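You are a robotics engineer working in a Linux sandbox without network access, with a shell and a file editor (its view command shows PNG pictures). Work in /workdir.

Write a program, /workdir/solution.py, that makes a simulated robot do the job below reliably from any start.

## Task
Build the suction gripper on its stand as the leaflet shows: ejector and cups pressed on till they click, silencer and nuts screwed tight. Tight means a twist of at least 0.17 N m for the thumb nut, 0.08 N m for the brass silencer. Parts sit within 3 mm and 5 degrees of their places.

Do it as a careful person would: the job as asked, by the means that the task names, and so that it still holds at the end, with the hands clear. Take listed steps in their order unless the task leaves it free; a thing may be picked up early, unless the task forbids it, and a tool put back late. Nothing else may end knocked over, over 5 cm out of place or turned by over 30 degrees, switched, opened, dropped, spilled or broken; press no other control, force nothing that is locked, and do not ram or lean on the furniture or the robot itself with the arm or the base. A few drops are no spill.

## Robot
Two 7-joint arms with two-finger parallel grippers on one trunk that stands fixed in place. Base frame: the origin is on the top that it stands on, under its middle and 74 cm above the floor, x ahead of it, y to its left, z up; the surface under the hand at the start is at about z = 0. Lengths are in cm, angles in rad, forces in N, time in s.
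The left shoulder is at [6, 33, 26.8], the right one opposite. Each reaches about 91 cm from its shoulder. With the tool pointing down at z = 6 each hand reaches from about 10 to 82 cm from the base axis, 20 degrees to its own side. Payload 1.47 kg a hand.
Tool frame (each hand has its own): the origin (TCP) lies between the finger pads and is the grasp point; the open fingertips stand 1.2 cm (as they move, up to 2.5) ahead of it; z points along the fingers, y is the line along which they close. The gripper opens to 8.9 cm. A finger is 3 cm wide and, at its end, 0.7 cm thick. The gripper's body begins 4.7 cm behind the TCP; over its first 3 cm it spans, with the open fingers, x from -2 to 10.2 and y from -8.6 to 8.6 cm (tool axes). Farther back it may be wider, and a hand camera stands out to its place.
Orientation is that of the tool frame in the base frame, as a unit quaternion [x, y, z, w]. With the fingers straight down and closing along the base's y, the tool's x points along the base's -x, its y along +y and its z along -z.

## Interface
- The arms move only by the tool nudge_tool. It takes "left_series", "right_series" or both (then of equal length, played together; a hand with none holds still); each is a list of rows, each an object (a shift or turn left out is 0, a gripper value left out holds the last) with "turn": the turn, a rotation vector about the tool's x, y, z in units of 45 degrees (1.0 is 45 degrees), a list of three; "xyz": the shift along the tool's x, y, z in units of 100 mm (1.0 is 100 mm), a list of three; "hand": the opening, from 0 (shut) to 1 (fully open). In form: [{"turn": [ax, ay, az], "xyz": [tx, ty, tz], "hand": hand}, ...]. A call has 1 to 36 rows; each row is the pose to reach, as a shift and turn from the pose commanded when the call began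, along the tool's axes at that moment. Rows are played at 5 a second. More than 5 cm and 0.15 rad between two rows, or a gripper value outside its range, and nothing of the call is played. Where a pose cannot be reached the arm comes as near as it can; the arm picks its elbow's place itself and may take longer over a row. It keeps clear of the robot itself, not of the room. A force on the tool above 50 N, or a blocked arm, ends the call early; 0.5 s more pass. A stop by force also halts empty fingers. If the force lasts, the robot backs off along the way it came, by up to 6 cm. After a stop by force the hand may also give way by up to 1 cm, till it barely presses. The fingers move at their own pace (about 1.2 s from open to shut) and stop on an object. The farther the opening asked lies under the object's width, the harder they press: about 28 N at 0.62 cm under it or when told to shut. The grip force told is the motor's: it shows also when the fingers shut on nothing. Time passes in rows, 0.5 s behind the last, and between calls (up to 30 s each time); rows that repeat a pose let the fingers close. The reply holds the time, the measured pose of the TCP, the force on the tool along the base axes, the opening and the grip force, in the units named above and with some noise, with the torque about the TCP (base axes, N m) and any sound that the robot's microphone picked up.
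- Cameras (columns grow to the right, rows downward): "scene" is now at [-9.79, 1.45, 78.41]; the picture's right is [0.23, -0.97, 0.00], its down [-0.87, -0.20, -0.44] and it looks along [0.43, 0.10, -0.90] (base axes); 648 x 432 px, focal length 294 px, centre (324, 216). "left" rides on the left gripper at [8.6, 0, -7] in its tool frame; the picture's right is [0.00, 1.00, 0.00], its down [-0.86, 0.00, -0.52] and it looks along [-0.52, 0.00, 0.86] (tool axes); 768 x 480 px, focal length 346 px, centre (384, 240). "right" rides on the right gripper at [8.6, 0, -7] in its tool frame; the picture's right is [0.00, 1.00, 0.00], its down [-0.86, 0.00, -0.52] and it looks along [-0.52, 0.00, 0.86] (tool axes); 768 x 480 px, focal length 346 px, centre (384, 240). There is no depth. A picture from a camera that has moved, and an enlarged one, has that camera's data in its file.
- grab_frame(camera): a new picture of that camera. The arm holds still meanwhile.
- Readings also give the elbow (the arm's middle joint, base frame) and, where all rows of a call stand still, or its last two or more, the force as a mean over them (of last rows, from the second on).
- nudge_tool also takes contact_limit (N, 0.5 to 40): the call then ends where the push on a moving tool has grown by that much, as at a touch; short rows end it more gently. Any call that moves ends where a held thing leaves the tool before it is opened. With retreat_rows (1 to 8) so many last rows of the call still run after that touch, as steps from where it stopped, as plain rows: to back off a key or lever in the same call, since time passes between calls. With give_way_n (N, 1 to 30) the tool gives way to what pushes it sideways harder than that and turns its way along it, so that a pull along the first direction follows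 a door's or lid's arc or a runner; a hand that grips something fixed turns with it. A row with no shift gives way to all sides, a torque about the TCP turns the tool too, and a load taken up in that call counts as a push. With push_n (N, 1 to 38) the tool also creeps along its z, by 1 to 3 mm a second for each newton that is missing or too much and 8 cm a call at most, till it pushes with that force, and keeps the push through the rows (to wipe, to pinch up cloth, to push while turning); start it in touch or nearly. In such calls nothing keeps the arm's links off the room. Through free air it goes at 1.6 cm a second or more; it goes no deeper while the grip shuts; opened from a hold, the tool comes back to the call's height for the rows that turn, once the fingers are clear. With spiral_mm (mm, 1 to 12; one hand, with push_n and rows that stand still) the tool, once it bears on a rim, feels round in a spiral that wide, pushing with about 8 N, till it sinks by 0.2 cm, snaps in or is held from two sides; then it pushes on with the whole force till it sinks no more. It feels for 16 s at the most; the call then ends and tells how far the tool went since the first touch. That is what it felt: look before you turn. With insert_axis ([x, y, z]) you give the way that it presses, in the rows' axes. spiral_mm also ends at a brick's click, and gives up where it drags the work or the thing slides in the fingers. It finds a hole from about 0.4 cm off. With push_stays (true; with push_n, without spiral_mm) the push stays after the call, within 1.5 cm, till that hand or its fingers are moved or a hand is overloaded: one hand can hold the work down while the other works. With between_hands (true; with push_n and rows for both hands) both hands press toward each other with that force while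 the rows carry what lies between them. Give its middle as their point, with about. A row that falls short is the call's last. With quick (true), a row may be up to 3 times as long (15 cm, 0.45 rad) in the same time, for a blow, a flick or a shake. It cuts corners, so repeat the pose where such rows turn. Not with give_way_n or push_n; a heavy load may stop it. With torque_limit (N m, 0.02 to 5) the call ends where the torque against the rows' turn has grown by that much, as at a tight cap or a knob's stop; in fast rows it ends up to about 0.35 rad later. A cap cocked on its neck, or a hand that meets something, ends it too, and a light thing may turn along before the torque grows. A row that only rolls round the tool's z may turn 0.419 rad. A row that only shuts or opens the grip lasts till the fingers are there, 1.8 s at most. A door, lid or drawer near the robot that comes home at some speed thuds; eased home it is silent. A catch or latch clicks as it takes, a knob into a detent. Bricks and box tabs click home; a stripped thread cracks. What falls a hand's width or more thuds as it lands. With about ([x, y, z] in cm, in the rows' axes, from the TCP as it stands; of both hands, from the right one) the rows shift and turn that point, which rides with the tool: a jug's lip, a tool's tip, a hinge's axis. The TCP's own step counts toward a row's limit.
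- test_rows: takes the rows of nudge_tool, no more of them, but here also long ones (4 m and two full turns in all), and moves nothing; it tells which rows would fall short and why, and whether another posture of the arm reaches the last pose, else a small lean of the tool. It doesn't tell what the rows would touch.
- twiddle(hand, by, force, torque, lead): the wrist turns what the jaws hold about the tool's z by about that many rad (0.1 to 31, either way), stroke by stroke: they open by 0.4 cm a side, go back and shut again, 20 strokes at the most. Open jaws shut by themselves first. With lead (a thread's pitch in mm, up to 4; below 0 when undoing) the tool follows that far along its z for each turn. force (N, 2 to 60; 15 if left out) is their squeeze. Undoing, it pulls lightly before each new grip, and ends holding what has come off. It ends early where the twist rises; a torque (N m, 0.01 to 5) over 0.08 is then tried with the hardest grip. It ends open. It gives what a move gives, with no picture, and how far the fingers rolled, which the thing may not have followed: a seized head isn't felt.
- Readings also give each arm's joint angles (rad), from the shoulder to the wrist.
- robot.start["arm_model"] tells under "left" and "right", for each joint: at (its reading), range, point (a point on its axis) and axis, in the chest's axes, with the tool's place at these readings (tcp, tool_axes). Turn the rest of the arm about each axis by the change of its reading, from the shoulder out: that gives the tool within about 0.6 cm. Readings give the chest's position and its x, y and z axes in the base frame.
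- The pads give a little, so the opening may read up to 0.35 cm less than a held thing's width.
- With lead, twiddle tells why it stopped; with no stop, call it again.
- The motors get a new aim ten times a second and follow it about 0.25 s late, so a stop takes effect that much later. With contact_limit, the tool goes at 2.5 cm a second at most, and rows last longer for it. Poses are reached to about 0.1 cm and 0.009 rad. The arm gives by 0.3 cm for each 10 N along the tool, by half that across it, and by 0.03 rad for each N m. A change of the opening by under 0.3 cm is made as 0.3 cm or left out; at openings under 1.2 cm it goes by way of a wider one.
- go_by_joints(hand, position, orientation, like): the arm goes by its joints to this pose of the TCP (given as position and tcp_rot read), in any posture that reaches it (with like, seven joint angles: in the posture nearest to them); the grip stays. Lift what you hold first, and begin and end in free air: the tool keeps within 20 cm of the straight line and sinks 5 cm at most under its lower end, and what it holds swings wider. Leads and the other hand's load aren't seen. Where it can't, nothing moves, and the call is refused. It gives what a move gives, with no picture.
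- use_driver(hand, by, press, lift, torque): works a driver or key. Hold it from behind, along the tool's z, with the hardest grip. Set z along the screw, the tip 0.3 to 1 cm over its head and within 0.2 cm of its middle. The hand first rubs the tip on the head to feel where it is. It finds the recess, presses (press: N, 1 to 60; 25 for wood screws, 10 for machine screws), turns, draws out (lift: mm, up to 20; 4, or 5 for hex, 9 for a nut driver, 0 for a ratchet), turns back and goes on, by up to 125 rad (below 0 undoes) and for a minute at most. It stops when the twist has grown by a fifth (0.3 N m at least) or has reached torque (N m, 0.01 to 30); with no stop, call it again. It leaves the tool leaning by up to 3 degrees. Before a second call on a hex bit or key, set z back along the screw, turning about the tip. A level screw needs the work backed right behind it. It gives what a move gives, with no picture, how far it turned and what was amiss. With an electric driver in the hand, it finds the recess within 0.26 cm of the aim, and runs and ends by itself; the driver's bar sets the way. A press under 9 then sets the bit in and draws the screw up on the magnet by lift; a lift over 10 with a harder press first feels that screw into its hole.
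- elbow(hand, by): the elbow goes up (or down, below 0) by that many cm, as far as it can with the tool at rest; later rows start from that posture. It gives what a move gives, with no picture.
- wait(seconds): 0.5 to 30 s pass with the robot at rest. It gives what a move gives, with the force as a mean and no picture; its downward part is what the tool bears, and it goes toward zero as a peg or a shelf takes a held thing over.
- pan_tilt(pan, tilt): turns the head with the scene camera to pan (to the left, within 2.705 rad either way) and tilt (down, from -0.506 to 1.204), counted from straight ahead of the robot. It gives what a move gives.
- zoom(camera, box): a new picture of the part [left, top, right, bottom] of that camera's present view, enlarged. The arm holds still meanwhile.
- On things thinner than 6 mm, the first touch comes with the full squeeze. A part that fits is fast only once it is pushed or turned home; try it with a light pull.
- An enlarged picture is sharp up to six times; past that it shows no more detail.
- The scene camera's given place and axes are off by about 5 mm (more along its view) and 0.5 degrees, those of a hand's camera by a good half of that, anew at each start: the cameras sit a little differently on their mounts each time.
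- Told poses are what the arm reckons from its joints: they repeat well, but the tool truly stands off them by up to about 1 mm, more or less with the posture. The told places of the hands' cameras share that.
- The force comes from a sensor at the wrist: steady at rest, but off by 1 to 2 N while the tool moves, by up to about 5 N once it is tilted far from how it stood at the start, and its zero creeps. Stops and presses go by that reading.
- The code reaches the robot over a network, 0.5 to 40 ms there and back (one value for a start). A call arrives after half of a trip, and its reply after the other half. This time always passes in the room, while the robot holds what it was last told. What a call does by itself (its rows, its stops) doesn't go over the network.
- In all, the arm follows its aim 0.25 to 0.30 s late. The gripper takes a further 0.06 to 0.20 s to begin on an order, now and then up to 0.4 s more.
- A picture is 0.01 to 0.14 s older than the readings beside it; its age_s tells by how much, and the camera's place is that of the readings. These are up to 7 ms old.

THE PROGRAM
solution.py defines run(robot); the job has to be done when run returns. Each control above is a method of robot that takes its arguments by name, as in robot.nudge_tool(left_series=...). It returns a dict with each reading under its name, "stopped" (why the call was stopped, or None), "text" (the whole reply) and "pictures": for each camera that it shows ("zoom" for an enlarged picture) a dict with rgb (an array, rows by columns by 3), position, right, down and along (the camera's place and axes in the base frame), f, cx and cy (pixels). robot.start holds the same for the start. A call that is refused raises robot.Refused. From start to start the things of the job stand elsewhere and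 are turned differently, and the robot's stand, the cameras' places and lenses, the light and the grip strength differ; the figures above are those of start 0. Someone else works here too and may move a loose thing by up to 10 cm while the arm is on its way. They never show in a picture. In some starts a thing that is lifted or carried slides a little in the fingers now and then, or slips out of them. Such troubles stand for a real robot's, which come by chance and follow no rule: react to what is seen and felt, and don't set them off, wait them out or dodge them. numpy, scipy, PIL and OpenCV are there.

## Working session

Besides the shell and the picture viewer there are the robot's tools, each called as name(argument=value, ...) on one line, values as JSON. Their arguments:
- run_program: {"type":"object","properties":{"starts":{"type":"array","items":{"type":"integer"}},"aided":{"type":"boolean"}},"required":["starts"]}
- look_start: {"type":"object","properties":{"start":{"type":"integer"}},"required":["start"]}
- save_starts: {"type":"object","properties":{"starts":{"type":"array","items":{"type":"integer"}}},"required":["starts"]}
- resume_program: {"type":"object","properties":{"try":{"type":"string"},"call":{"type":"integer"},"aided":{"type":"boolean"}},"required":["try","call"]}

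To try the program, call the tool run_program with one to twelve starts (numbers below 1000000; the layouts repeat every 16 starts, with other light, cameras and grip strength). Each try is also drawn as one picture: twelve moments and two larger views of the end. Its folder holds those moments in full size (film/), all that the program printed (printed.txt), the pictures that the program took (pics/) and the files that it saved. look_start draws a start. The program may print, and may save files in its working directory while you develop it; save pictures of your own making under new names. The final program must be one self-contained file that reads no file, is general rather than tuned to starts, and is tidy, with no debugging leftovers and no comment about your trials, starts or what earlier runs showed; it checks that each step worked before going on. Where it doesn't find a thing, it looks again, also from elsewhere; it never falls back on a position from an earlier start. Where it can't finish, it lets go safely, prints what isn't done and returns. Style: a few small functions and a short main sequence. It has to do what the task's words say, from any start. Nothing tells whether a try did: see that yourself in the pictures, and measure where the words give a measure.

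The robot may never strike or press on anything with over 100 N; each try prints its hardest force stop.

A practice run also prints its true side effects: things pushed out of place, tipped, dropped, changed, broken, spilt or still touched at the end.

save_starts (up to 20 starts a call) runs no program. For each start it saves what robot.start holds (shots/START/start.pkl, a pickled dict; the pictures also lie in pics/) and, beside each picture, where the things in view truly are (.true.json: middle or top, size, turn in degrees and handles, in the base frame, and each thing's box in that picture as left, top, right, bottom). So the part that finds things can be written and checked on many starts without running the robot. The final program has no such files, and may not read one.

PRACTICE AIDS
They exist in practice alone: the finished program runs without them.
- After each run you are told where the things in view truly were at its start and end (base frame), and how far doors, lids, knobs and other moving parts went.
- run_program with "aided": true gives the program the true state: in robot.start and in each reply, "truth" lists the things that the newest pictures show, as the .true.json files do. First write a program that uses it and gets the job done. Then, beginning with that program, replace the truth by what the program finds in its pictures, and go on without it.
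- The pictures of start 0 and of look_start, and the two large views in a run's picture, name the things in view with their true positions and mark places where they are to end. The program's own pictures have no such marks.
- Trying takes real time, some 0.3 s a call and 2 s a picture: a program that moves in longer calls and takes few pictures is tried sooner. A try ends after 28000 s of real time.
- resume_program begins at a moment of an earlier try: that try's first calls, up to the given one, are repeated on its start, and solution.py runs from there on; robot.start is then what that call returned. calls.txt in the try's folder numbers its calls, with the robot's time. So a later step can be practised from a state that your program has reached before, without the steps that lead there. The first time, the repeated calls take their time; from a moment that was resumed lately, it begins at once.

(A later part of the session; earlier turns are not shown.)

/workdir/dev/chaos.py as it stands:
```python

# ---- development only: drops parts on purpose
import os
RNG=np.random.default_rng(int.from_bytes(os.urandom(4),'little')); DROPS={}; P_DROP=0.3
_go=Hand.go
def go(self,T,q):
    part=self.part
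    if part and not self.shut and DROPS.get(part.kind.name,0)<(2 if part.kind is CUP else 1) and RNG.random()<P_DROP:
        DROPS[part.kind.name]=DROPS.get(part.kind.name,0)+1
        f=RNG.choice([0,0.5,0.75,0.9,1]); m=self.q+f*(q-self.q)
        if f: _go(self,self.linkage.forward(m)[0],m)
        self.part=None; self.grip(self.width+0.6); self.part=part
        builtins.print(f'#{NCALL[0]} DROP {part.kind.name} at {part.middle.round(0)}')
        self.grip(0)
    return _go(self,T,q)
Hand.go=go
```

```bash
cd /workdir/dev; wc -l s[0-9]_*.py debug.py chaos.py; cat s0*.py s5*.py s6*.py
```

```text
   66 s0_head.py
   95 s1_mesh.py
  129 s2_parts.py
  117 s3_view.py
  175 s4_find.py
  108 s5_arm.py
  139 s6_hand.py
  220 s7_plan.py
  286 s8_job.py
  177 s9_mount.py
   85 debug.py
   16 chaos.py
 1613 total
"""Builds the suction gripper on its stand, in the leaflet's order.

Every part is found by fitting a model of its shape to the pictures. A part that does not stand
upright is passed from one hand to the other to turn it. Lengths are in cm; poses are 4 x 4 matrices.
"""
from contextlib import suppress
from copy import copy
from dataclasses import dataclass, replace
from itertools import product

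import cv2
import numpy as np
from numpy.linalg import inv
from scipy.spatial.distance import cdist
from scipy.spatial.transform import Rotation

X, Y, Z = np.eye(3)
HANDS = ("left", "right")


class Trouble(Exception):
    """A step did not work."""


class Refused(Trouble):
    """The robot would not make a move."""


class Lost(Trouble):
    """A part is no longer where it was thought to be."""


# ---------------------------------------------------------------- poses

def unit(v):
    return v / (np.linalg.norm(v, axis=-1, keepdims=True) + 1e-12)


def pose(at=(0, 0, 0), axes=np.eye(3)):
    T = np.eye(4)
    T[:3, :3], T[:3, 3] = axes, at
    return T


def turn(axis, degrees):
    return pose(axes=Rotation.from_rotvec(np.radians(degrees) * axis).as_matrix())


def step(v):
    """The pose of a shift v[:3] and a rotation vector v[3:]."""
    return pose(v[:3], cv2.Rodrigues(np.array(v[3:6], float))[0])


def between(A, B):
    """The shift and rotation vector that lead from A to B, in A's axes."""
    D = inv(A) @ B
    return np.r_[D[:3, 3], Rotation.from_matrix(D[:3, :3]).as_rotvec()]


def apply(T, points):
    return np.asarray(points) @ T[:3, :3].T + T[:3, 3]


def degrees_between(a, b):
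    return np.degrees(np.arccos(np.clip(unit(a) @ unit(b), -1, 1)))


# ---------------------------------------------------------------- the gripper and the arm as geometry

OPEN, PAD = 8.9, 1.6
DOWN = turn(Y, 180)
LENS_AXIS = np.array([-0.518, 0, 0.8555])


def fingertip(gap):
    """How far the fingertips stand ahead of the TCP; they swing on 5.5 cm links."""
    return np.sqrt(5.5 ** 2 - (gap / 2 - 0.9) ** 2) - 3.0


def gripper_boxes(gap):
    """Boxes (low corner, high corner) round the gripper, in the tool's frame."""
    g, tip = gap / 2, fingertip(gap)
    finger = [((-PAD, g, tip - 4.2), (PAD, g + 0.7, tip)),
              ((-0.95, g, tip - 4.2), (0.95, g + 1.35, tip - 0.85)),
              ((-1.5, min(g, 1.2), -5), (1.5, g + 2.3, tip - 3.95)),
              ((-0.9, g, -5), (0.9, g + 3.4, tip - 5)),
              ((-0.9, 3, -9), (0.9, g + 5.2 - 0.1 * gap, tip - 5.9))]
    mirrored = [((a[0], -b[1], a[2]), (b[0], -a[1], b[2])) for a, b in finger]
    body = [((-2.5, -5.2, -8), (2.5, 5.2, -4.6)), ((-3.8, -5.2, -18), (3.8, 5.2, -8)),
            ((-5.6, -1.7, -12.5), (0, 1.7, -7.9)), ((0, -1.4, -13), (10.6, 1.4, -8)), ((6.8, -1.4, -10), (10.6, 1.4, -6.2))]
    return np.array(finger + mirrored + body)


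def box_distance(boxes, points):
    """The least distance of the points from the boxes; below 0 inside."""
    out = np.abs(points[:, None] - boxes.mean(1)) - (boxes[:, 1] - boxes[:, 0]) / 2
    return (np.linalg.norm(np.maximum(out, 0), axis=2) + np.minimum(out.max(2), 0)).min(initial=np.inf)


def box_points(boxes, n=2):
    shares = np.array(list(product(np.linspace(0, 1, n), repeat=3)))
    return (boxes[:, :1] + shares * (boxes[:, 1:] - boxes[:, :1])).reshape(-1, 3)


def finger_shape(gap, margin=0.12):
    """The fingers as a camera sees them, a little enlarged."""
    return Shape([(rect(*(b - a)[:2] / 2, *(a + b)[:2] / 2), [(margin, a[2]), (margin, b[2] + margin)], DARK)
                  for a, b in gripper_boxes(gap)[[0, 1, 2, 5, 6, 7]]], 5)


class Linkage:
    """Joint angles to tool pose and back, for one arm."""

    def __init__(self, start, name):
        model, chest = start["arm_model"][name], np.array(start["chest position"])
        self.at, self.limits = np.array(model["at"]), np.array(model["range"])
        self.points, self.axes = np.array(model["point"]) + chest, unit(np.array(model["axis"]))
        self.tool = pose(model["tcp"] + chest, Rotation.from_quat(start[name + "_tcp_rot"]).as_matrix())

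    def forward(self, q):
        """The tool's pose, and a point and the direction of each joint's axis."""
        T, points, axes = np.eye(4), [], []
        for point, axis, R in zip(self.points, self.axes, Rotation.from_rotvec(self.axes * (q - self.at)[:, None]).as_matrix()):
            points.append(apply(T, point))
            axes.append(T[:3, :3] @ axis)
            T = T @ pose(point - R @ point, R)
        return T @ self.tool, np.array(points), np.array(axes)

    def solve(self, goal, q):
        """Joint angles near q that reach the goal well inside their limits, or None."""
        ease = np.array([1, 1, 0.25, 1, 1, 1, 1])
        for _ in range(40):
            T, points, axes = self.forward(q)
            miss = np.r_[(goal - T)[:3, 3] / 30, cv2.Rodrigues(goal[:3, :3] @ T[:3, :3].T)[0][:, 0]]
            if np.abs(miss).max() < 2e-3:
                return q if q[3] > 0.65 else None
            J = np.r_[np.cross(axes, T[:3, 3] - points).T / 30, axes.T]
            change = ease * (J.T @ np.linalg.solve(J * ease @ J.T + 1e-3 * np.eye(6), miss))
            q = np.clip(q + change / max(1, np.abs(change).max() / 0.5), self.limits[:, 0] + 0.15, self.limits[:, 1] - 0.15)
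        return None

    def postures(self, goal):
        """Postures that reach the goal, the easiest first."""
        way = goal[:3, 3] - 22 * goal[:3, 2] - self.points[0]
        swing = np.arctan2(way[1], way[0]) * self.axes[0, 2]
        seeds = [np.array([swing, -0.2, 0, 2.0, roll, 1.3, spin]) for roll, spin in product((0, 1.2, -1.2), (0, 2.2, -2.2))]
        found = []
        for q in (self.solve(goal, seed) for seed in seeds):
            if q is not None and all(np.abs(q - other).max() > 0.15 for other in found):
                found.append(q)
        return sorted(found, key=self.strain)

    def turned_out(self, goal, side):
        """A posture for the goal with the shoulder turned so that it is least in the other arm's way."""
        return self.solve(goal, self.postures(goal)[0] + side * self.axes[0, 2] * np.array([1.2, 0, -1.2, 0, 0, 0, 0]))

    def strain(self, q):
        room = np.minimum(q - self.limits[:, 0], self.limits[:, 1] - q)
        return 4 * np.maximum(0.55 - room, 0).sum() + abs(q[2]) + 0.3 * abs(q[4]) + 3 * max(0, 0.35 - abs(q[5]))

    def balls(self, q):
        """The tool's pose, and the middles of balls of 6.5 cm radius that cover the arm from shoulder to flange."""
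        T, p, axes = self.forward(q)
        bend = p[4] + axes[4] * ((p[3] - p[4]) @ axes[4])
        chain = [p[1], p[2], p[3], (3 * bend + p[4]) / 4, p[4], apply(T, -25 * Z), apply(T, -18 * Z)]
        return T, np.concatenate([np.linspace(a, b, 4)[1:] for a, b in zip(chain, chain[1:])])

    def keep_out(self, q):
        """Middles and radii of balls round the trunk and this arm's shoulder, which the other gripper may not enter."""
        _, p, axes = self.forward(q)
        rods = [(p[1] - 8.8 * axes[1], p[1] + 8.8 * axes[1], 6), (p[1] * (1, 1, 0), p[1], 7.8), (p[1], p[2], 8.5),
                ((-4.7, 0, 0), (-4.7, 0, 22), 5.3)]
        return np.concatenate([np.linspace((*a, radius), (*b, radius), 9) for a, b, radius in rods])


# ---------------------------------------------------------------- the robot

STILL = np.zeros((3, 6))


def table_white(picture):
    """The colour of the grey table in a camera's first picture."""
    rgb = picture["rgb"].astype(float)
    rows, columns = rgb.shape[:2]
    rgb = (rgb[:rows // 3] if picture["position"][0] > 0 else rgb[rows // 3:2 * rows // 3, columns // 4:-columns // 4]).reshape(-1, 3)
    level = rgb.mean(1)
    return np.median(rgb[level > 0.7 * np.percentile(level, 70)], axis=0)


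class Camera:
    def __init__(self, robot, name):
        first = robot.start["pictures"][name]
        self.robot, self.name, self.white = robot, name, table_white(first)
        self.first, self.size = View(first, self.white), np.array(first["rgb"].shape[1::-1])
        self.told, self.mount = self.first.told, np.eye(4)      # the mount is the true camera in the told one's frame

    def aim(self, pan):
        """Turns the head to the bench."""
        self.robot.pan_tilt(pan=pan, tilt=1.1)
        self.told = View(self.robot.grab_frame(camera=self.name)["pictures"][self.name], self.white).told

    def shoot(self, points):
        """An enlarged picture that holds the points (base frame)."""
        points = apply(inv(self.told @ self.mount), points)
        uv = np.clip(self.first.pixels(points[points[:, 2] > 1]), 0, self.size)
        half = self.size / 2 * np.clip((np.ptp(uv, axis=0) / self.size).max(), 1 / 6, 0.98)
        middle = np.clip((uv.min(0) + uv.max(0)) / 2, half, self.size - half)
        box = [int(v) for v in (*(middle - half), *(middle + half))]
        return View(self.robot.zoom(camera=self.name, box=box)["pictures"]["zoom"], self.white, self.mount)


class Hand:
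    """One arm with its gripper and camera."""

    def __init__(self, robot, name):
        self.robot, self.name, self.reading = robot, name, robot.start
        self.side = 1 if name == "left" else -1
        self.linkage, self.camera = Linkage(robot.start, name), Camera(robot, name)
        self.lens = inv(self.T) @ self.camera.first.told
        self.home = pose((36, self.side * 46, 60)) @ turn(Z, -self.side * 90) @ DOWN
        self.home_q = self.linkage.turned_out(self.home, self.side)
        self.keep_out = self.linkage.keep_out(self.home_q)
        self.part = self.hold = None        # the thing held and its pose in the tool's frame
        self.width = self.lay = None        # its width there, and a pose in which it can lie on the bench
        self.clicked = False

    def read(self, what):
        return np.array(self.reading[f"{self.name}_{what}"])

    @property
    def T(self):
        return pose(self.read("position"), Rotation.from_quat(self.read("tcp_rot")).as_matrix())

    @property
    def q(self):
        return self.read("joint angles")

    @property
    def gap(self):
        return float(self.read("finger_gap"))

    @property
    def boxes(self):
        """Boxes round the gripper and what it holds."""
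        held = [apply(self.hold, self.part.kind.shape.corners)] if self.part else []
        return np.array([*gripper_boxes(self.gap), *[(corners.min(0), corners.max(0)) for corners in held]])

    @property
    def squash(self):
        """How the fingers flatten the held part, in its own frame."""
        kind, across = self.part.kind, self.hold[1, :3]
        loss = np.clip(self.width - self.gap - 0.05, 0, kind.give) / self.width
        return pose(kind.shape.middle, np.eye(3) - loss * np.outer(across, across)) @ pose(-kind.shape.middle)

    @property
    def shut(self):
        return self.gap < 0.3

    def call(self, control, **arguments):
        was_shut = self.shut
        try:
            self.reading = getattr(self.robot, control)(**arguments)
        except self.robot.Refused as refusal:
            raise Refused(f"the {self.name} arm refused a move ({refusal})")
        self.clicked |= any(sound in str(self.reading.get("heard")) for sound in ("snap", "click"))
        if self.part and self.shut and not was_shut:
            kind = self.part.kind
            self.part = self.part if kind.give else None        # a soft part may be wedged above the pads
            raise Lost(f"the {kind.name} slipped out of the fingers")
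        if self.part:
            self.part.T = self.T @ self.hold
        return self.reading

    def play(self, steps, gap=None, **options):
        grip = {} if gap is None else {"hand": float(np.clip(gap / OPEN, 0, 1))}
        rows = [{"xyz": list(s[:3] / 10), "turn": list(s[3:] / (np.pi / 4)), **grip} for s in steps]
        return self.call("nudge_tool", **{self.name + "_series": rows}, **options)

    def move(self, goal, pace=2.5, gap=None, **options):
        """A straight move, pace cm a row; tells why it was stopped, if it was."""
        way = between(self.T, goal)
        rows = int(min(33, max(np.linalg.norm(way[:3]) / pace, np.linalg.norm(way[3:]) / 0.1))) + 1
        shares = [*np.linspace(0, 1, rows + 1)[1:], 1, 1]
        return self.play([way * share for share in shares], gap, **options)["stopped"]

    def reach(self, goal, **options):
        """A straight move that is repeated till the hand is within half a millimetre."""
        for _ in range(4):
            self.move(goal, **options)
            if np.linalg.norm((self.T - goal)[:3, 3]) < 0.05:
                break

    def go(self, T, q):
        """Swings the arm by its joints; tells whether the robot found a way."""
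        try:
            self.call("go_by_joints", hand=self.name, position=list(T[:3, 3]), like=list(q),
                      orientation=list(Rotation.from_matrix(T[:3, :3]).as_quat()))
        except Refused:
            return False
        if np.linalg.norm((self.T - T)[:3, 3]) > 1:
            raise Trouble(f"the {self.name} arm was stopped on its way")
        return True

    def grip(self, gap):
        self.play(STILL, gap)

    def look(self, points):
        self.camera.told = self.T @ self.lens
        view = self.camera.shoot(points)
        view.tool = view.told @ inv(self.lens)
        view.expect(finger_shape(self.gap), view.tool)
        return view
```

```bash
cd /workdir/dev; cat s7*.py
```

```text
# ---------------------------------------------------------------- planning

BACK, HIGH = 7, 15.5        # how far before a grip the hand looks; the height above which it travels
HULL = box_points(gripper_boxes(6))
CHANCE = np.random.default_rng(0)
POST = Kind("post", Shape([(disc(sides=12), [(7, 0), (7, 1.2), (5.5, 1.2), (5.5, 33)], STEEL)], 0.8), STEEL, [])


class Bench:
    """What is known to stand on the bench, and the room that it leaves."""

    def __init__(self, robot):
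        self.hands, self.head = [Hand(robot, name) for name in HANDS], Camera(robot, "scene")
        self.things = [Thing(POST, pose(at), False) for at in ((0, 0, 0), (6, 33, 0), (6, -33, 0))]
        self.stand = self.leaflet = None
        self.setbacks = 0       # failed attempts at the present step; they vary the choice of grips
        self.doubts = []        # places where a part was expected and not found

    @property
    def ground(self):
        return [thing for thing in self.things if thing.kind.floors]

    @property
    def parts(self):
        return [thing for thing in self.things if thing.kind in PARTS]

    def loose(self, kind):
        return [thing for thing in self.things if thing.kind is kind and thing.loose]

    def other(self, hand):
        return self.hands[hand is self.hands[0]]

    def room(self, T, boxes, skip=None, more=()):
        """How far boxes in the frame T stay from the wall and from all things but one."""
        corners = apply(T, box_points(boxes))
        low, high = corners.min(0), corners.max(0)
        room = [min(3, self.leaflet.middle[0] + 2 - high[0]) if low[2] > 0.15 else -1]
        for thing in (*self.things, *more):
            if thing is not skip and np.linalg.norm(thing.middle - T[:3, 3]) < thing.kind.shape.radius + 22:
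                cloud = thing.cloud
                cloud = cloud[((cloud > low - (3, 3, 0.15)) & (cloud < high + 3)).all(1)]
                room.append(box_distance(boxes, apply(inv(T), cloud)) - (0.8 if thing.kind in (LEAFLET, POST) else 0))
        return min(room)

    def arm_clear(self, hand, q):
        """Whether the arm keeps off the wall, the bench, the leaflet, the stand and the parked arm."""
        T, balls = hand.linkage.balls(q)
        near, out = np.r_[self.leaflet.cloud, self.stand.cloud[::20] + 6 * Z], self.other(hand).keep_out
        return ((np.abs(balls[:, :2]) < (self.leaflet.middle[0] - 4, 58)).all() and balls[:, 2].min() > 11 and cdist(balls, near).min() > 7
                and (cdist(balls, out[:, :3]) > out[:, 3] + 4.4).all() and (cdist(apply(T, HULL), out[:, :3]) > out[:, 3]).all())

    def way_clear(self, hand, start, end):
        """Whether the arm can swing from one posture to the other."""
        other = self.other(hand)
        fingers = apply(other.T, box_points(other.boxes, 4))
        for q in np.linspace(start, end, 14)[1:-1]:
            T = hand.linkage.forward(q)[0]
            if min(self.room(T, hand.boxes, hand.part), box_distance(hand.boxes, apply(inv(T), fingers))) < 1.2:
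                return False
            if not self.arm_clear(hand, q):
                return False
        return True

    def postures(self, hand, T, work=None):
        """Postures at T from which the arm can go straight on to the pose of work."""
        found = [q for q in hand.linkage.postures(T if work is None else work) if hand.linkage.strain(q) < 3]
        found = [hand.linkage.solve(T, q) for q in found if self.arm_clear(hand, q)]
        return [q for q in found if q is not None and self.arm_clear(hand, q)]

    def routes(self, hand, goal, work=None):
        """Free ways to the goal, as lists of poses with their postures: direct, over the top or by way of the middle."""
        postures = [hand.home_q] if goal is hand.home else self.postures(hand, goal, work)
        middle = pose((32, 15 * hand.side, 40)) @ DOWN
        for lift, via in ((0, False), (10, False), (0, True), (10, True)):
            for q in postures[:4]:
                ends = [(hand.T, hand.q), (goal, q)]
                stops = [(pose(lift * Z) @ T, near) for T, near in ends if lift and T[2, 3] < 40]
                stops = [(T, hand.linkage.solve(T, near)) for T, near in stops]
                if via:
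                    stops.insert(int(lift and hand.T[2, 3] < 40), (middle, hand.linkage.postures(middle)[0]))
                legs = [ends[0], *stops, ends[1]]
                if all(b[1] is not None and self.way_clear(hand, a[1], b[1]) for a, b in zip(legs, legs[1:])):
                    yield legs[1:]


def aloft(T, boxes):
    """The pose, raised if need be till the boxes are above all that stands on the bench."""
    return pose(max(0, HIGH - apply(T, box_points(boxes))[:, 2].min()) * Z) @ T


def backed(T, distance=BACK):
    return T @ pose(-distance * Z)


@dataclass
class Grip:
    tool: np.ndarray        # the tool's pose in the part's frame
    width: float
    cost: float
    spare: float = 1.6      # how much wider the fingers stand as they come

    def boxes(self, wide=True):
        return np.concatenate([gripper_boxes(self.width + extra) for extra in {0, wide * self.spare}])


def grips(sites, angles=(0,), slides=(0,), depths=(0.4,)):
    """Grips at the sites, by the angle of approach, the place on the pads and how far the tips pass the site."""
    for rank, (point, axes, width) in enumerate(sites):
        for axis, sign, angle in product(axes, (1, -1), angles):
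            z = turn(axis, angle)[:3, :3] @ (-Z if abs(axis[2]) < 0.5 else Y)
            frame = pose(point, np.c_[np.cross(sign * axis, z), sign * axis, z])
            for slide, depth in product(slides, depths):
                cost = 0.1 * rank + 0.6 * abs(slide) + 2 * (max(depths) - depth)
                yield Grip(frame @ pose((slide, 0, depth - fingertip(width))), width, cost)


def any_grips(sites):
    return grips(sites, range(0, 360, 15), (0, 0.7, -0.7, 1.25, -1.25), (0.55, 0.4, 0.25))


def workable(bench, part, candidates, hands, wanted=lambda hand, grip: True):
    """The hands and grips by which the part can be picked up: those with most room first, then the plainest."""
    ranked = []
    for grip in candidates:
        T = part.T @ grip.tool
        lean = degrees_between(T[:3, 2], -Z)
        if lean < 70 and abs(T[2, 1]) < 0.3:
            for rank, hand in enumerate(hands):
                facing = unit((T[:3, 3] - hand.linkage.points[0])[:2]) @ T[:2, 0]
                cost = grip.cost + lean / 25 + max(T[2, 0] * -1.5, 0) + 0.7 * rank + 0.15 * facing
                ranked.append((cost + bench.setbacks * CHANCE.random(), hand, grip))
    ranked.sort(key=lambda entry: entry[0])
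    for spare, margin, limit in ((1.6, 0.6, 1), (1.0, 0.25, 3), (0.8, 0.08, np.inf)):
        for cost, hand, grip in ranked:
            grip, T = replace(grip, spare=spare), part.T @ grip.tool
            way = [T, backed(T, BACK / 2), backed(T), aloft(backed(T), grip.boxes())]
            if cost < ranked[0][0] + limit and all(bench.room(W, grip.boxes(), part) > margin for W in way):
                own = box_distance(gripper_boxes(grip.width + 0.3), apply(inv(grip.tool), part.kind.shape.cloud))
                if own > 0.03 and bench.postures(hand, way[-1], T) and wanted(hand, grip):
                    yield hand, grip


def apart(giving, taking, margin=0.3):
    """Whether two grips on one part leave each other room to come, open and go."""
    for moving, still in ((giving, taking), (taking, giving)):
        points = apply(inv(moving.tool) @ still.tool, box_points(still.boxes(False), 5))
        if any(box_distance(moving.boxes(), points + back * Z) < margin for back in (0, 1.5, 4)):
            return False
    return True


def meetings(bench, giver, giving, taking):
    """Poses in mid-air at which a part can pass from the giver's grip to the other hand's."""
    across = unit(giving.tool[:3, 2] - taking.tool[:3, 2])
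    along = unit(giving.tool[:3, 2] + taking.tool[:3, 2] + 0.01 * giving.tool[:3, 0])
    along = unit(along - across * (along @ across))
    level = pose(axes=np.c_[-giver.side * Y, -Z, giver.side * X] @ np.c_[across, along, np.cross(across, along)].T)
    for swing, tip, roll in product((0, 25, -25), (0, 20, -20), (0, -30, 30, -60, 60, -90, 90, 180)):
        T = pose((min(34, bench.leaflet.middle[0] - 24), 0, 30)) @ turn(Z, swing) @ turn(X, tip) @ turn(Y, roll) @ level
        stops = [(hand, grip, backed(T @ grip.tool, BACK + 3), T @ grip.tool)
                 for hand, grip in ((giver, giving), (bench.other(giver), taking))]
        if all(min(bench.room(W, grip.boxes()) for W in way) > 2.5 and bench.postures(hand, *way) for hand, grip, *way in stops):
            yield T


def landings(bench, hand, hold, seat, width):
    """The turns about its own axis with which the hand can bring a part so held onto its seat."""
    def tool(angle):
        return bench.stand.T @ seat.T @ turn(Z, angle) @ inv(hold)

    for angle in sorted(seat.kind.turns, key=lambda a: unit((tool(a)[:3, 3] - hand.linkage.points[0])[:2]) @ tool(a)[:2, 0]):
        T = tool(angle)
        if bench.room(T, gripper_boxes(width + 1.2), hand.part or seat.part) > 0.3 and bench.postures(hand, pose(9 * Z) @ T, T):
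            yield angle


def can_land(bench, hand, grip, seat):
    return next(landings(bench, hand, inv(grip.tool), seat, grip.width), None) is not None


def passing(bench, part, hands, seat):
    """A plan to turn the part upright by passing it on: the giver, both grips and where they meet."""
    takings = list(grips(part.kind.top_grips[:3]))
    takings = takings[::3] if len(takings) > 6 else takings
    takings = {hand: [taking for taking in takings if can_land(bench, bench.other(hand), taking, seat)] for hand in hands}
    for giver, giving in workable(bench, part, any_grips(part.kind.low_grips), hands):
        for taking in takings[giver]:
            T = next(meetings(bench, giver, giving, taking), None) if apart(giving, taking) else None
            if T is not None:
                return giver, giving, taking, T
    return None


def plan_to_mount(bench, part, seat):
    """A hand and a grip that lead to the seat, directly or by passing the part on; None if there is none."""
    hands = sorted(bench.hands, key=lambda hand: abs(hand.T[1, 3]) / 4 - hand.side * part.middle[1])
    if part.T[2, 2] < 0.9:
        return passing(bench, part, hands, seat)
    candidates = grips(part.kind.top_grips[:3], slides=(0, 0.6, -0.6))
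    return next(workable(bench, part, candidates, hands, lambda hand, grip: can_land(bench, hand, grip, seat)), None)


def plan_to_move(bench, part):
    hands, kind = sorted(bench.hands, key=lambda hand: -hand.side * part.middle[1]), part.kind
    return next(workable(bench, part, any_grips([*kind.top_grips, *kind.odd_grips, *kind.low_grips]), hands), None)


def free_places(bench, hand, T):
    """Poses like T in which the held part could be set down with room all round, the roomiest first."""
    part = hand.part
    clouds = np.concatenate([thing.cloud[::5, :2] for thing in bench.things if thing is not part])
    spots = np.array([(x, y) for x in range(15, 48, 3) for y in range(-39, 40, 3) if np.hypot(x - 6, abs(y) - 33) > 25])
    room = np.minimum(cdist(spots, clouds).min(1), part.kind.shape.radius + 7) + 0.3 * bench.setbacks * CHANCE.random(len(spots))
    room -= 0.04 * cdist(spots, [(33, 0), part.middle[:2]]).sum(1)
    rest = pose((0, 0, -apply(T, part.kind.shape.corners)[:, 2].min())) @ T
    rest = pose(-apply(rest, part.kind.shape.middle) * (1, 1, 0)) @ rest
    for spot, yaw in product(spots[np.argsort(-room)[:30]], (0, 45, -45, 90, -90, 180)):
        yield pose((*spot, 0)) @ turn(Z, yaw) @ rest
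```

```bash
cd /workdir/dev; cat s8*.py
```

```text
# ---------------------------------------------------------------- moving and looking about

def travel(bench, hand, goal, work=None):
    """Swings the arm to a pose in free air, in a posture from which it can go on to the pose of work."""
    for _ in range(2):
        for legs in bench.routes(hand, goal, work):
            if hand.go(*legs[0]):
                if all(hand.go(*leg) for leg in legs[1:]):
                    return
                break
    raise Trouble(f"the {hand.name} arm has no free way")


def rise(hand):
    """Draws the hand back along its fingers and lifts it to the height for travel."""
    if aloft(hand.T, hand.boxes)[2, 3] > hand.T[2, 3] + 0.5:
        if hand.T[2, 2] > -0.995:
            hand.move(backed(hand.T), pace=1.5)
        hand.move(aloft(hand.T, hand.boxes), pace=1.5)


def park(bench, hand):
    if np.linalg.norm((hand.T - hand.home)[:3, 3]) > 2:
        rise(hand)
        travel(bench, hand, hand.home)


def come_to(bench, hand, T, work, gap=None):
    """Brings the hand down to T from above, with the other hand out of the way."""
    park(bench, bench.other(hand))
    rise(hand)
    travel(bench, hand, aloft(T, hand.boxes), work)
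    if hand.move(T, gap=gap, contact_limit=8) or np.linalg.norm((hand.T - T)[:3, 3]) > 0.5:
        raise Trouble(f"the {hand.name} hand did not get down")


def ball(middle, radius):
    return middle + radius * np.r_[np.eye(3), -np.eye(3)]


def with_screens(view, things):
    for thing in things:
        view.expect(thing.kind.shape, thing.T)
    return view


def overview(bench, front=3, back=60, side=54):
    """Pictures of the whole bench, with the arms out of the way."""
    for hand in bench.hands:
        park(bench, hand)
    views = [bench.head.shoot([(x, y + shift, 0) for x in (front, back) for y in (-22, 22)]) for shift in (30 - side, 0, side - 30)]
    return views + [hand.look([(x, hand.side * y, 0) for x in (front, back) for y in (0, side)]) for hand in bench.hands]


def views_of_stand(bench, hand, margin=0):
    """Pictures of the stand from all round."""
    views = []
    for yaw, back, height in ((90, 1, 21), (180, -1, 25), (-90, 1, 21), (0, 4, 31)):
        T = pose(bench.stand.T[:3, 3] + (height + margin / 2) * Z) @ turn(Z, yaw) @ DOWN @ pose(back * X)
        if bench.room(T, gripper_boxes(OPEN)) > 2 and bench.postures(hand, T):
            come_to(bench, hand, T, T, OPEN)
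            views.append(hand.look(np.r_[bench.stand.cloud, ball(bench.stand.T[:3, 3], 7 + margin)[[0, 1, 3, 4]]]))
    return views


def calibrate(camera, views, stand, spread, enough):
    """Fits the stand's pose (six numbers) and the camera's seat (six more) to the pictures, till enough edges are met."""
    spread, vague, fits = np.array(spread), [0, 1] if camera.name in HANDS else [9, 10], []
    for shift in sorted(product(range(-3, 4), repeat=2), key=np.linalg.norm):
        start = np.zeros(12)
        start[vague] = shift * spread[vague]

        def place(x):
            return [inv(view.told @ step((start + x)[6:])) @ stand.T @ step(start + x) for view in views]

        x, share, _ = adjust(STAND.shape, views, place, spread, (1.5, 1, 0.6, 0.4, 0.25, 0.15, 0.1, 0.1))
        fits.append((share, start + x))
        if share > enough:
            break
    share, x = max(fits, key=lambda fit: fit[0])
    if share < enough / 2:
        raise Trouble(f"the {camera.name} camera does not see the stand")
    stand.T, camera.mount[:] = stand.T @ step(x), step(x[6:])


def find_large(bench, kind, view):
    zone = np.array([(1, -50, 0), (62 + kind.cue_z, 55, 20)])
    for score, thing in find(kind, [with_screens(view, bench.things)], [], zone, 25 if kind is LEAFLET else 6):
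        if score > kind.sure and thing.middle[0] < 80 and abs(thing.middle[1]) < 50:
            bench.things.append(thing)
            return thing
    raise Trouble(f"the {kind.name} is not to be seen")


def find_parts(bench, views, zone, tries, doubt):
    """Adds the parts that are still missing, as far as the pictures show them; tells whether all are known."""
    for view in views:
        with_screens(view, bench.things)
    for kind in PARTS:
        missing = kind.count - sum(thing.kind is kind for thing in bench.parts)
        found = find(kind, views, bench.ground, np.array(zone), tries + missing, bench.parts) if missing else []
        found = [(score, sum(np.linalg.norm(part.middle - place) < 2 for place in bench.doubts), part) for score, part in found]
        found = [(score - 2 * doubts, part) for score, doubts, part in found if score - doubt * doubts > kind.sure]
        for _, part in sorted(found, key=lambda pair: -pair[0])[:missing]:
            bench.things.append(part)
            for view in views:
                view.expect(kind.shape, part.T)
    return len(bench.parts) == sum(kind.count for kind in PARTS)


def survey(bench, far=None, near=None):
    """Finds the holder and all loose parts anew: from afar, if need be from round the stand, and last in the outskirts."""
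    far = far or overview(bench)
    bench.things = [thing for thing in bench.things if not thing.loose]
    holder = find_large(bench, HOLDER, bench.head.shoot(ball(30 * X, 60)))
    holder.T = refine(HOLDER.shape, holder.T, far[:3], (1, 1, 0.01, 0.002, 0.002, 0.1), (1.2, 0.7, 0.4, 0.3))[0]
    if find_parts(bench, far, [(1, -52, 0), (63, 58, 5)], 3, 2):
        return
    near = near or views_of_stand(bench, bench.hands[int(bench.stand.middle[1] > 10)], 6)
    if not find_parts(bench, near, [(1, -52, 0), (63, 58, 9)], 12, 2):
        find_parts(bench, overview(bench, -8, 72, 62), [(-8, -62, 0), (72, 62, 9)], 20, 0)


def get_to_know(bench):
    """Finds everything on the bench, and how the three cameras really sit."""
    bench.things = [thing for thing in bench.things if thing.kind is POST]
    for hand in sorted(bench.hands, key=lambda hand: -hand.side * hand.T[1, 3]):
        hand.go(hand.home, hand.home_q)
    bench.head.aim(0.04 * bench.setbacks * (-1) ** bench.setbacks)
    view = bench.head.shoot(ball(30 * X, 60))
    bench.leaflet, bench.stand = find_large(bench, LEAFLET, view), find_large(bench, STAND, view)
    far, near = overview(bench), []
    for hand in bench.hands:
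        views = views_of_stand(bench, hand)
        calibrate(hand.camera, views, bench.stand, [1, 1, 0.003, 3e-4, 3e-4, 0.05] + [0.3] * 3 + [0.006] * 3, 0.45)
        near += views
    bench.stand.T = max((refine(STAND.shape, bench.stand.T @ key, near, (0.1, 0.1, 0.003, 3e-4, 3e-4, 0.01), (0.2, 0.15, 0.15))
                         for key in (FLAT, turn(Z, 180))), key=lambda fit: fit[2])[0]
    calibrate(bench.head, far[:3], bench.stand, [1e-4] * 6 + [0.1, 0.1, 0.3, 0.01, 0.01, 0.003], 0.2)
    bench.leaflet.T = rate(LEAFLET, bench.leaflet.T, view.bare, [])[1]
    survey(bench, far, near)


# ---------------------------------------------------------------- picking up

SIDEWAYS = [np.r_[x, y, 0, 0, 0, 0] for x, y in product((0.2, -0.2), repeat=2)]
SLIDES = [np.r_[x, y, z, 0, pitch, 0] for x, z in product((0, 0.2, -0.2, 0.55, -0.55), (0, 0.35, 0.7))
          for y, pitch in ((0, 0), (0.15, 0), (-0.15, 0), (0, 0.17), (0, -0.17))][1:]
CLOSE, FINE = (0.5, 0.35, 0.2, 0.12, 0.08, 0.08), (0.25, 0.2, 0.15, 0.1, 0.08, 0.08)


def all_but(bench, thing):
    return [other for other in bench.things if other is not thing]


def look_at(bench, hand, part):
    """Finds the part anew from close by; tells whether it lies as it was thought to."""
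    kind, middle = part.kind, part.middle
    view = with_screens(hand.look(ball(middle, kind.shape.radius + 2)), all_but(bench, part))
    found = find(kind, [view], bench.ground, middle + np.outer((-1, 1), np.full(3, kind.shape.radius + 1.5)), 4)
    score, T = max([rate(kind, part.T, view, bench.ground), *[(s, thing.T) for s, thing in found]], key=lambda pair: pair[0])
    if score < kind.sure and refine(kind.shape, T, [view], np.full(6, 0.001), [0.12])[1] < 0.35:
        bench.doubts.append(middle)
        raise Lost(f"the {kind.name} is gone")
    T = min((T @ turn(Z, a) for a in kind.turns), key=lambda T: np.abs(T - part.T)[:3, :3].sum())
    change, part.T = between(part.T, T), T
    return np.linalg.norm(change[:3]) < 0.8 and np.linalg.norm(change[3:]) < 0.25


def close_on(hand, part, grip):
    """Moves in from the pose for looking, and shuts the fingers on the part."""
    T = part.T @ grip.tool
    hand.move(backed(T, 5), gap=grip.width + grip.spare)
    if hand.move(T, contact_limit=5) and np.linalg.norm((hand.T - T)[:3, 3]) > 0.25:
        hand.move(backed(T))
        raise Trouble(f"the fingers met something on the way to the {part.kind.name}")
    hand.grip(0)
    if not max(0.3, grip.width - part.kind.give - 0.6) < hand.gap < grip.width + 0.4:
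        hand.grip(grip.width + grip.spare)
        hand.move(backed(T))
        raise Trouble(f"the fingers missed the {part.kind.name}")
    hand.part, hand.hold, hand.width = part, inv(hand.T) @ part.T, grip.width


def check_hold(hand, view):
    """Measures how the part sits between the fingers; it is likelier to have slid along them than across."""
    part = hand.part
    T, _, score = refine(part.kind.shape, view.tool @ hand.hold @ hand.squash, [view], (0.15, 0.15, 0.1, 0.03, 0.07, 0.03),
                         FINE, view.tool[:3, :3], SLIDES, costs=(2, 0, 0.7, 0, 1.5, 0))
    if score < 0.5:
        raise Trouble(f"the {part.kind.name} sits askew in the fingers")
    hand.hold = inv(view.tool) @ T @ inv(hand.squash)
    part.T = hand.T @ hand.hold


def let_go(hand):
    hand.part = None
    hand.grip(hand.width + 1.2)


def pick_up(bench, hand, part, grip):
    """Picks the part up, unless a close look shows that the grip has to be chosen anew."""
    come_to(bench, hand, backed(part.T @ grip.tool), part.T @ grip.tool, grip.width + 3)
    if look_at(bench, hand, part):
        hand.lay = part.T
        close_on(hand, part, grip)
        rise(hand)
    return hand.part is not None


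def pass_on(bench, giver, giving, taking, T):
    """Hands the part to the other hand in mid-air."""
    taker, part = bench.other(giver), giver.part
    travel(bench, giver, T @ giving.tool)
    check_hold(giver, giver.look(ball(part.middle, part.kind.shape.radius + 1)))
    if not apart(replace(giving, tool=inv(giver.hold)), taking, 0.1):
        raise Trouble(f"the {part.kind.name} has slid too far to be passed on")
    giver.move(T @ inv(giver.hold))
    travel(bench, taker, backed(T @ taking.tool, BACK + 3), T @ taking.tool)
    taker.move(backed(part.T @ taking.tool), gap=taking.width + taking.spare)
    view = taker.look(ball(part.middle, part.kind.shape.radius + 1))
    view.expect(finger_shape(giver.gap, 0.25), giver.T)
    seen = refine(part.kind.shape, part.T @ giver.squash, [view], (0.3, 0.3, 0.04, 0.02, 0.02, 0.02), CLOSE, view.camera[:3, :3])[0]
    part.T = seen @ inv(giver.squash)
    close_on(taker, part, taking)
    taker.lay = FLAT
    let_go(giver)
    giver.move(backed(giver.T, BACK + 3), pace=1.5)
    return taker


def set_down(bench, hand):
    """Puts the held part down the way up that it lay, where there is room round it."""
    park(bench, bench.other(hand))
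    rise(hand)
    for place in free_places(bench, hand, hand.lay):
        tool = place @ inv(hand.hold)
        room = bench.room(pose(Z) @ tool, gripper_boxes(hand.width + 1.2), hand.part)
        if room > 1.5 and any(bench.routes(hand, aloft(tool, hand.boxes), tool)):
            come_to(bench, hand, pose(3 * Z) @ tool, tool)
            hand.move(pose(-Z) @ tool, pace=0.2, contact_limit=3)
            let_go(hand)
            rise(hand)
            return
    raise Trouble("there is no free place on the bench")


def move_aside(bench, part):
    """Carries the part to a free place or, if it is hemmed in, its nearest neighbour that can be taken."""
    def distance(thing):
        return cdist(thing.cloud[::5], part.cloud[::5]).min()

    for thing in sorted((thing for thing in bench.parts if thing.loose and distance(thing) < 5), key=distance):
        plan = plan_to_move(bench, thing)
        if plan:
            return pick_up(bench, plan[0], thing, plan[1]) and set_down(bench, plan[0])
    bench.doubts.append(part.middle)
    raise Trouble(f"there is no room to pick up the {part.kind.name}")


def fetch(bench, seat):
    """Gets a part for the seat into a hand, held from above; gives that hand."""
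    for _ in range(6):
        parts = sorted(bench.loose(seat.kind), key=lambda part: np.linalg.norm(part.middle - bench.stand.middle))
        if not parts:
            raise Lost(f"no {seat.kind.name} is to be seen")
        part = parts[bench.setbacks // 2 % len(parts)]
        plan = plan_to_mount(bench, part, seat)
        if not plan:
            move_aside(bench, part)
        elif pick_up(bench, plan[0], part, plan[1]):
            return pass_on(bench, *plan) if plan[2:] else plan[0]
    raise Trouble(f"the {seat.kind.name} could not be picked up")


def clear_round_stand(bench, seats):
    """Moves away the parts that could not be reached any more once others are mounted."""
    for part in bench.parts:
        if np.linalg.norm(part.middle - bench.stand.middle) < 17:
            k, seat = next((k, seat) for k, seat in enumerate(seats) if seat.kind is part.kind)
            later = copy(bench)
            later.things = bench.things + [Thing(s.kind, bench.stand.T @ s.T, False) for s in seats[:k]]
            if not plan_to_mount(later, part, seat):
                move_aside(bench, part)
```

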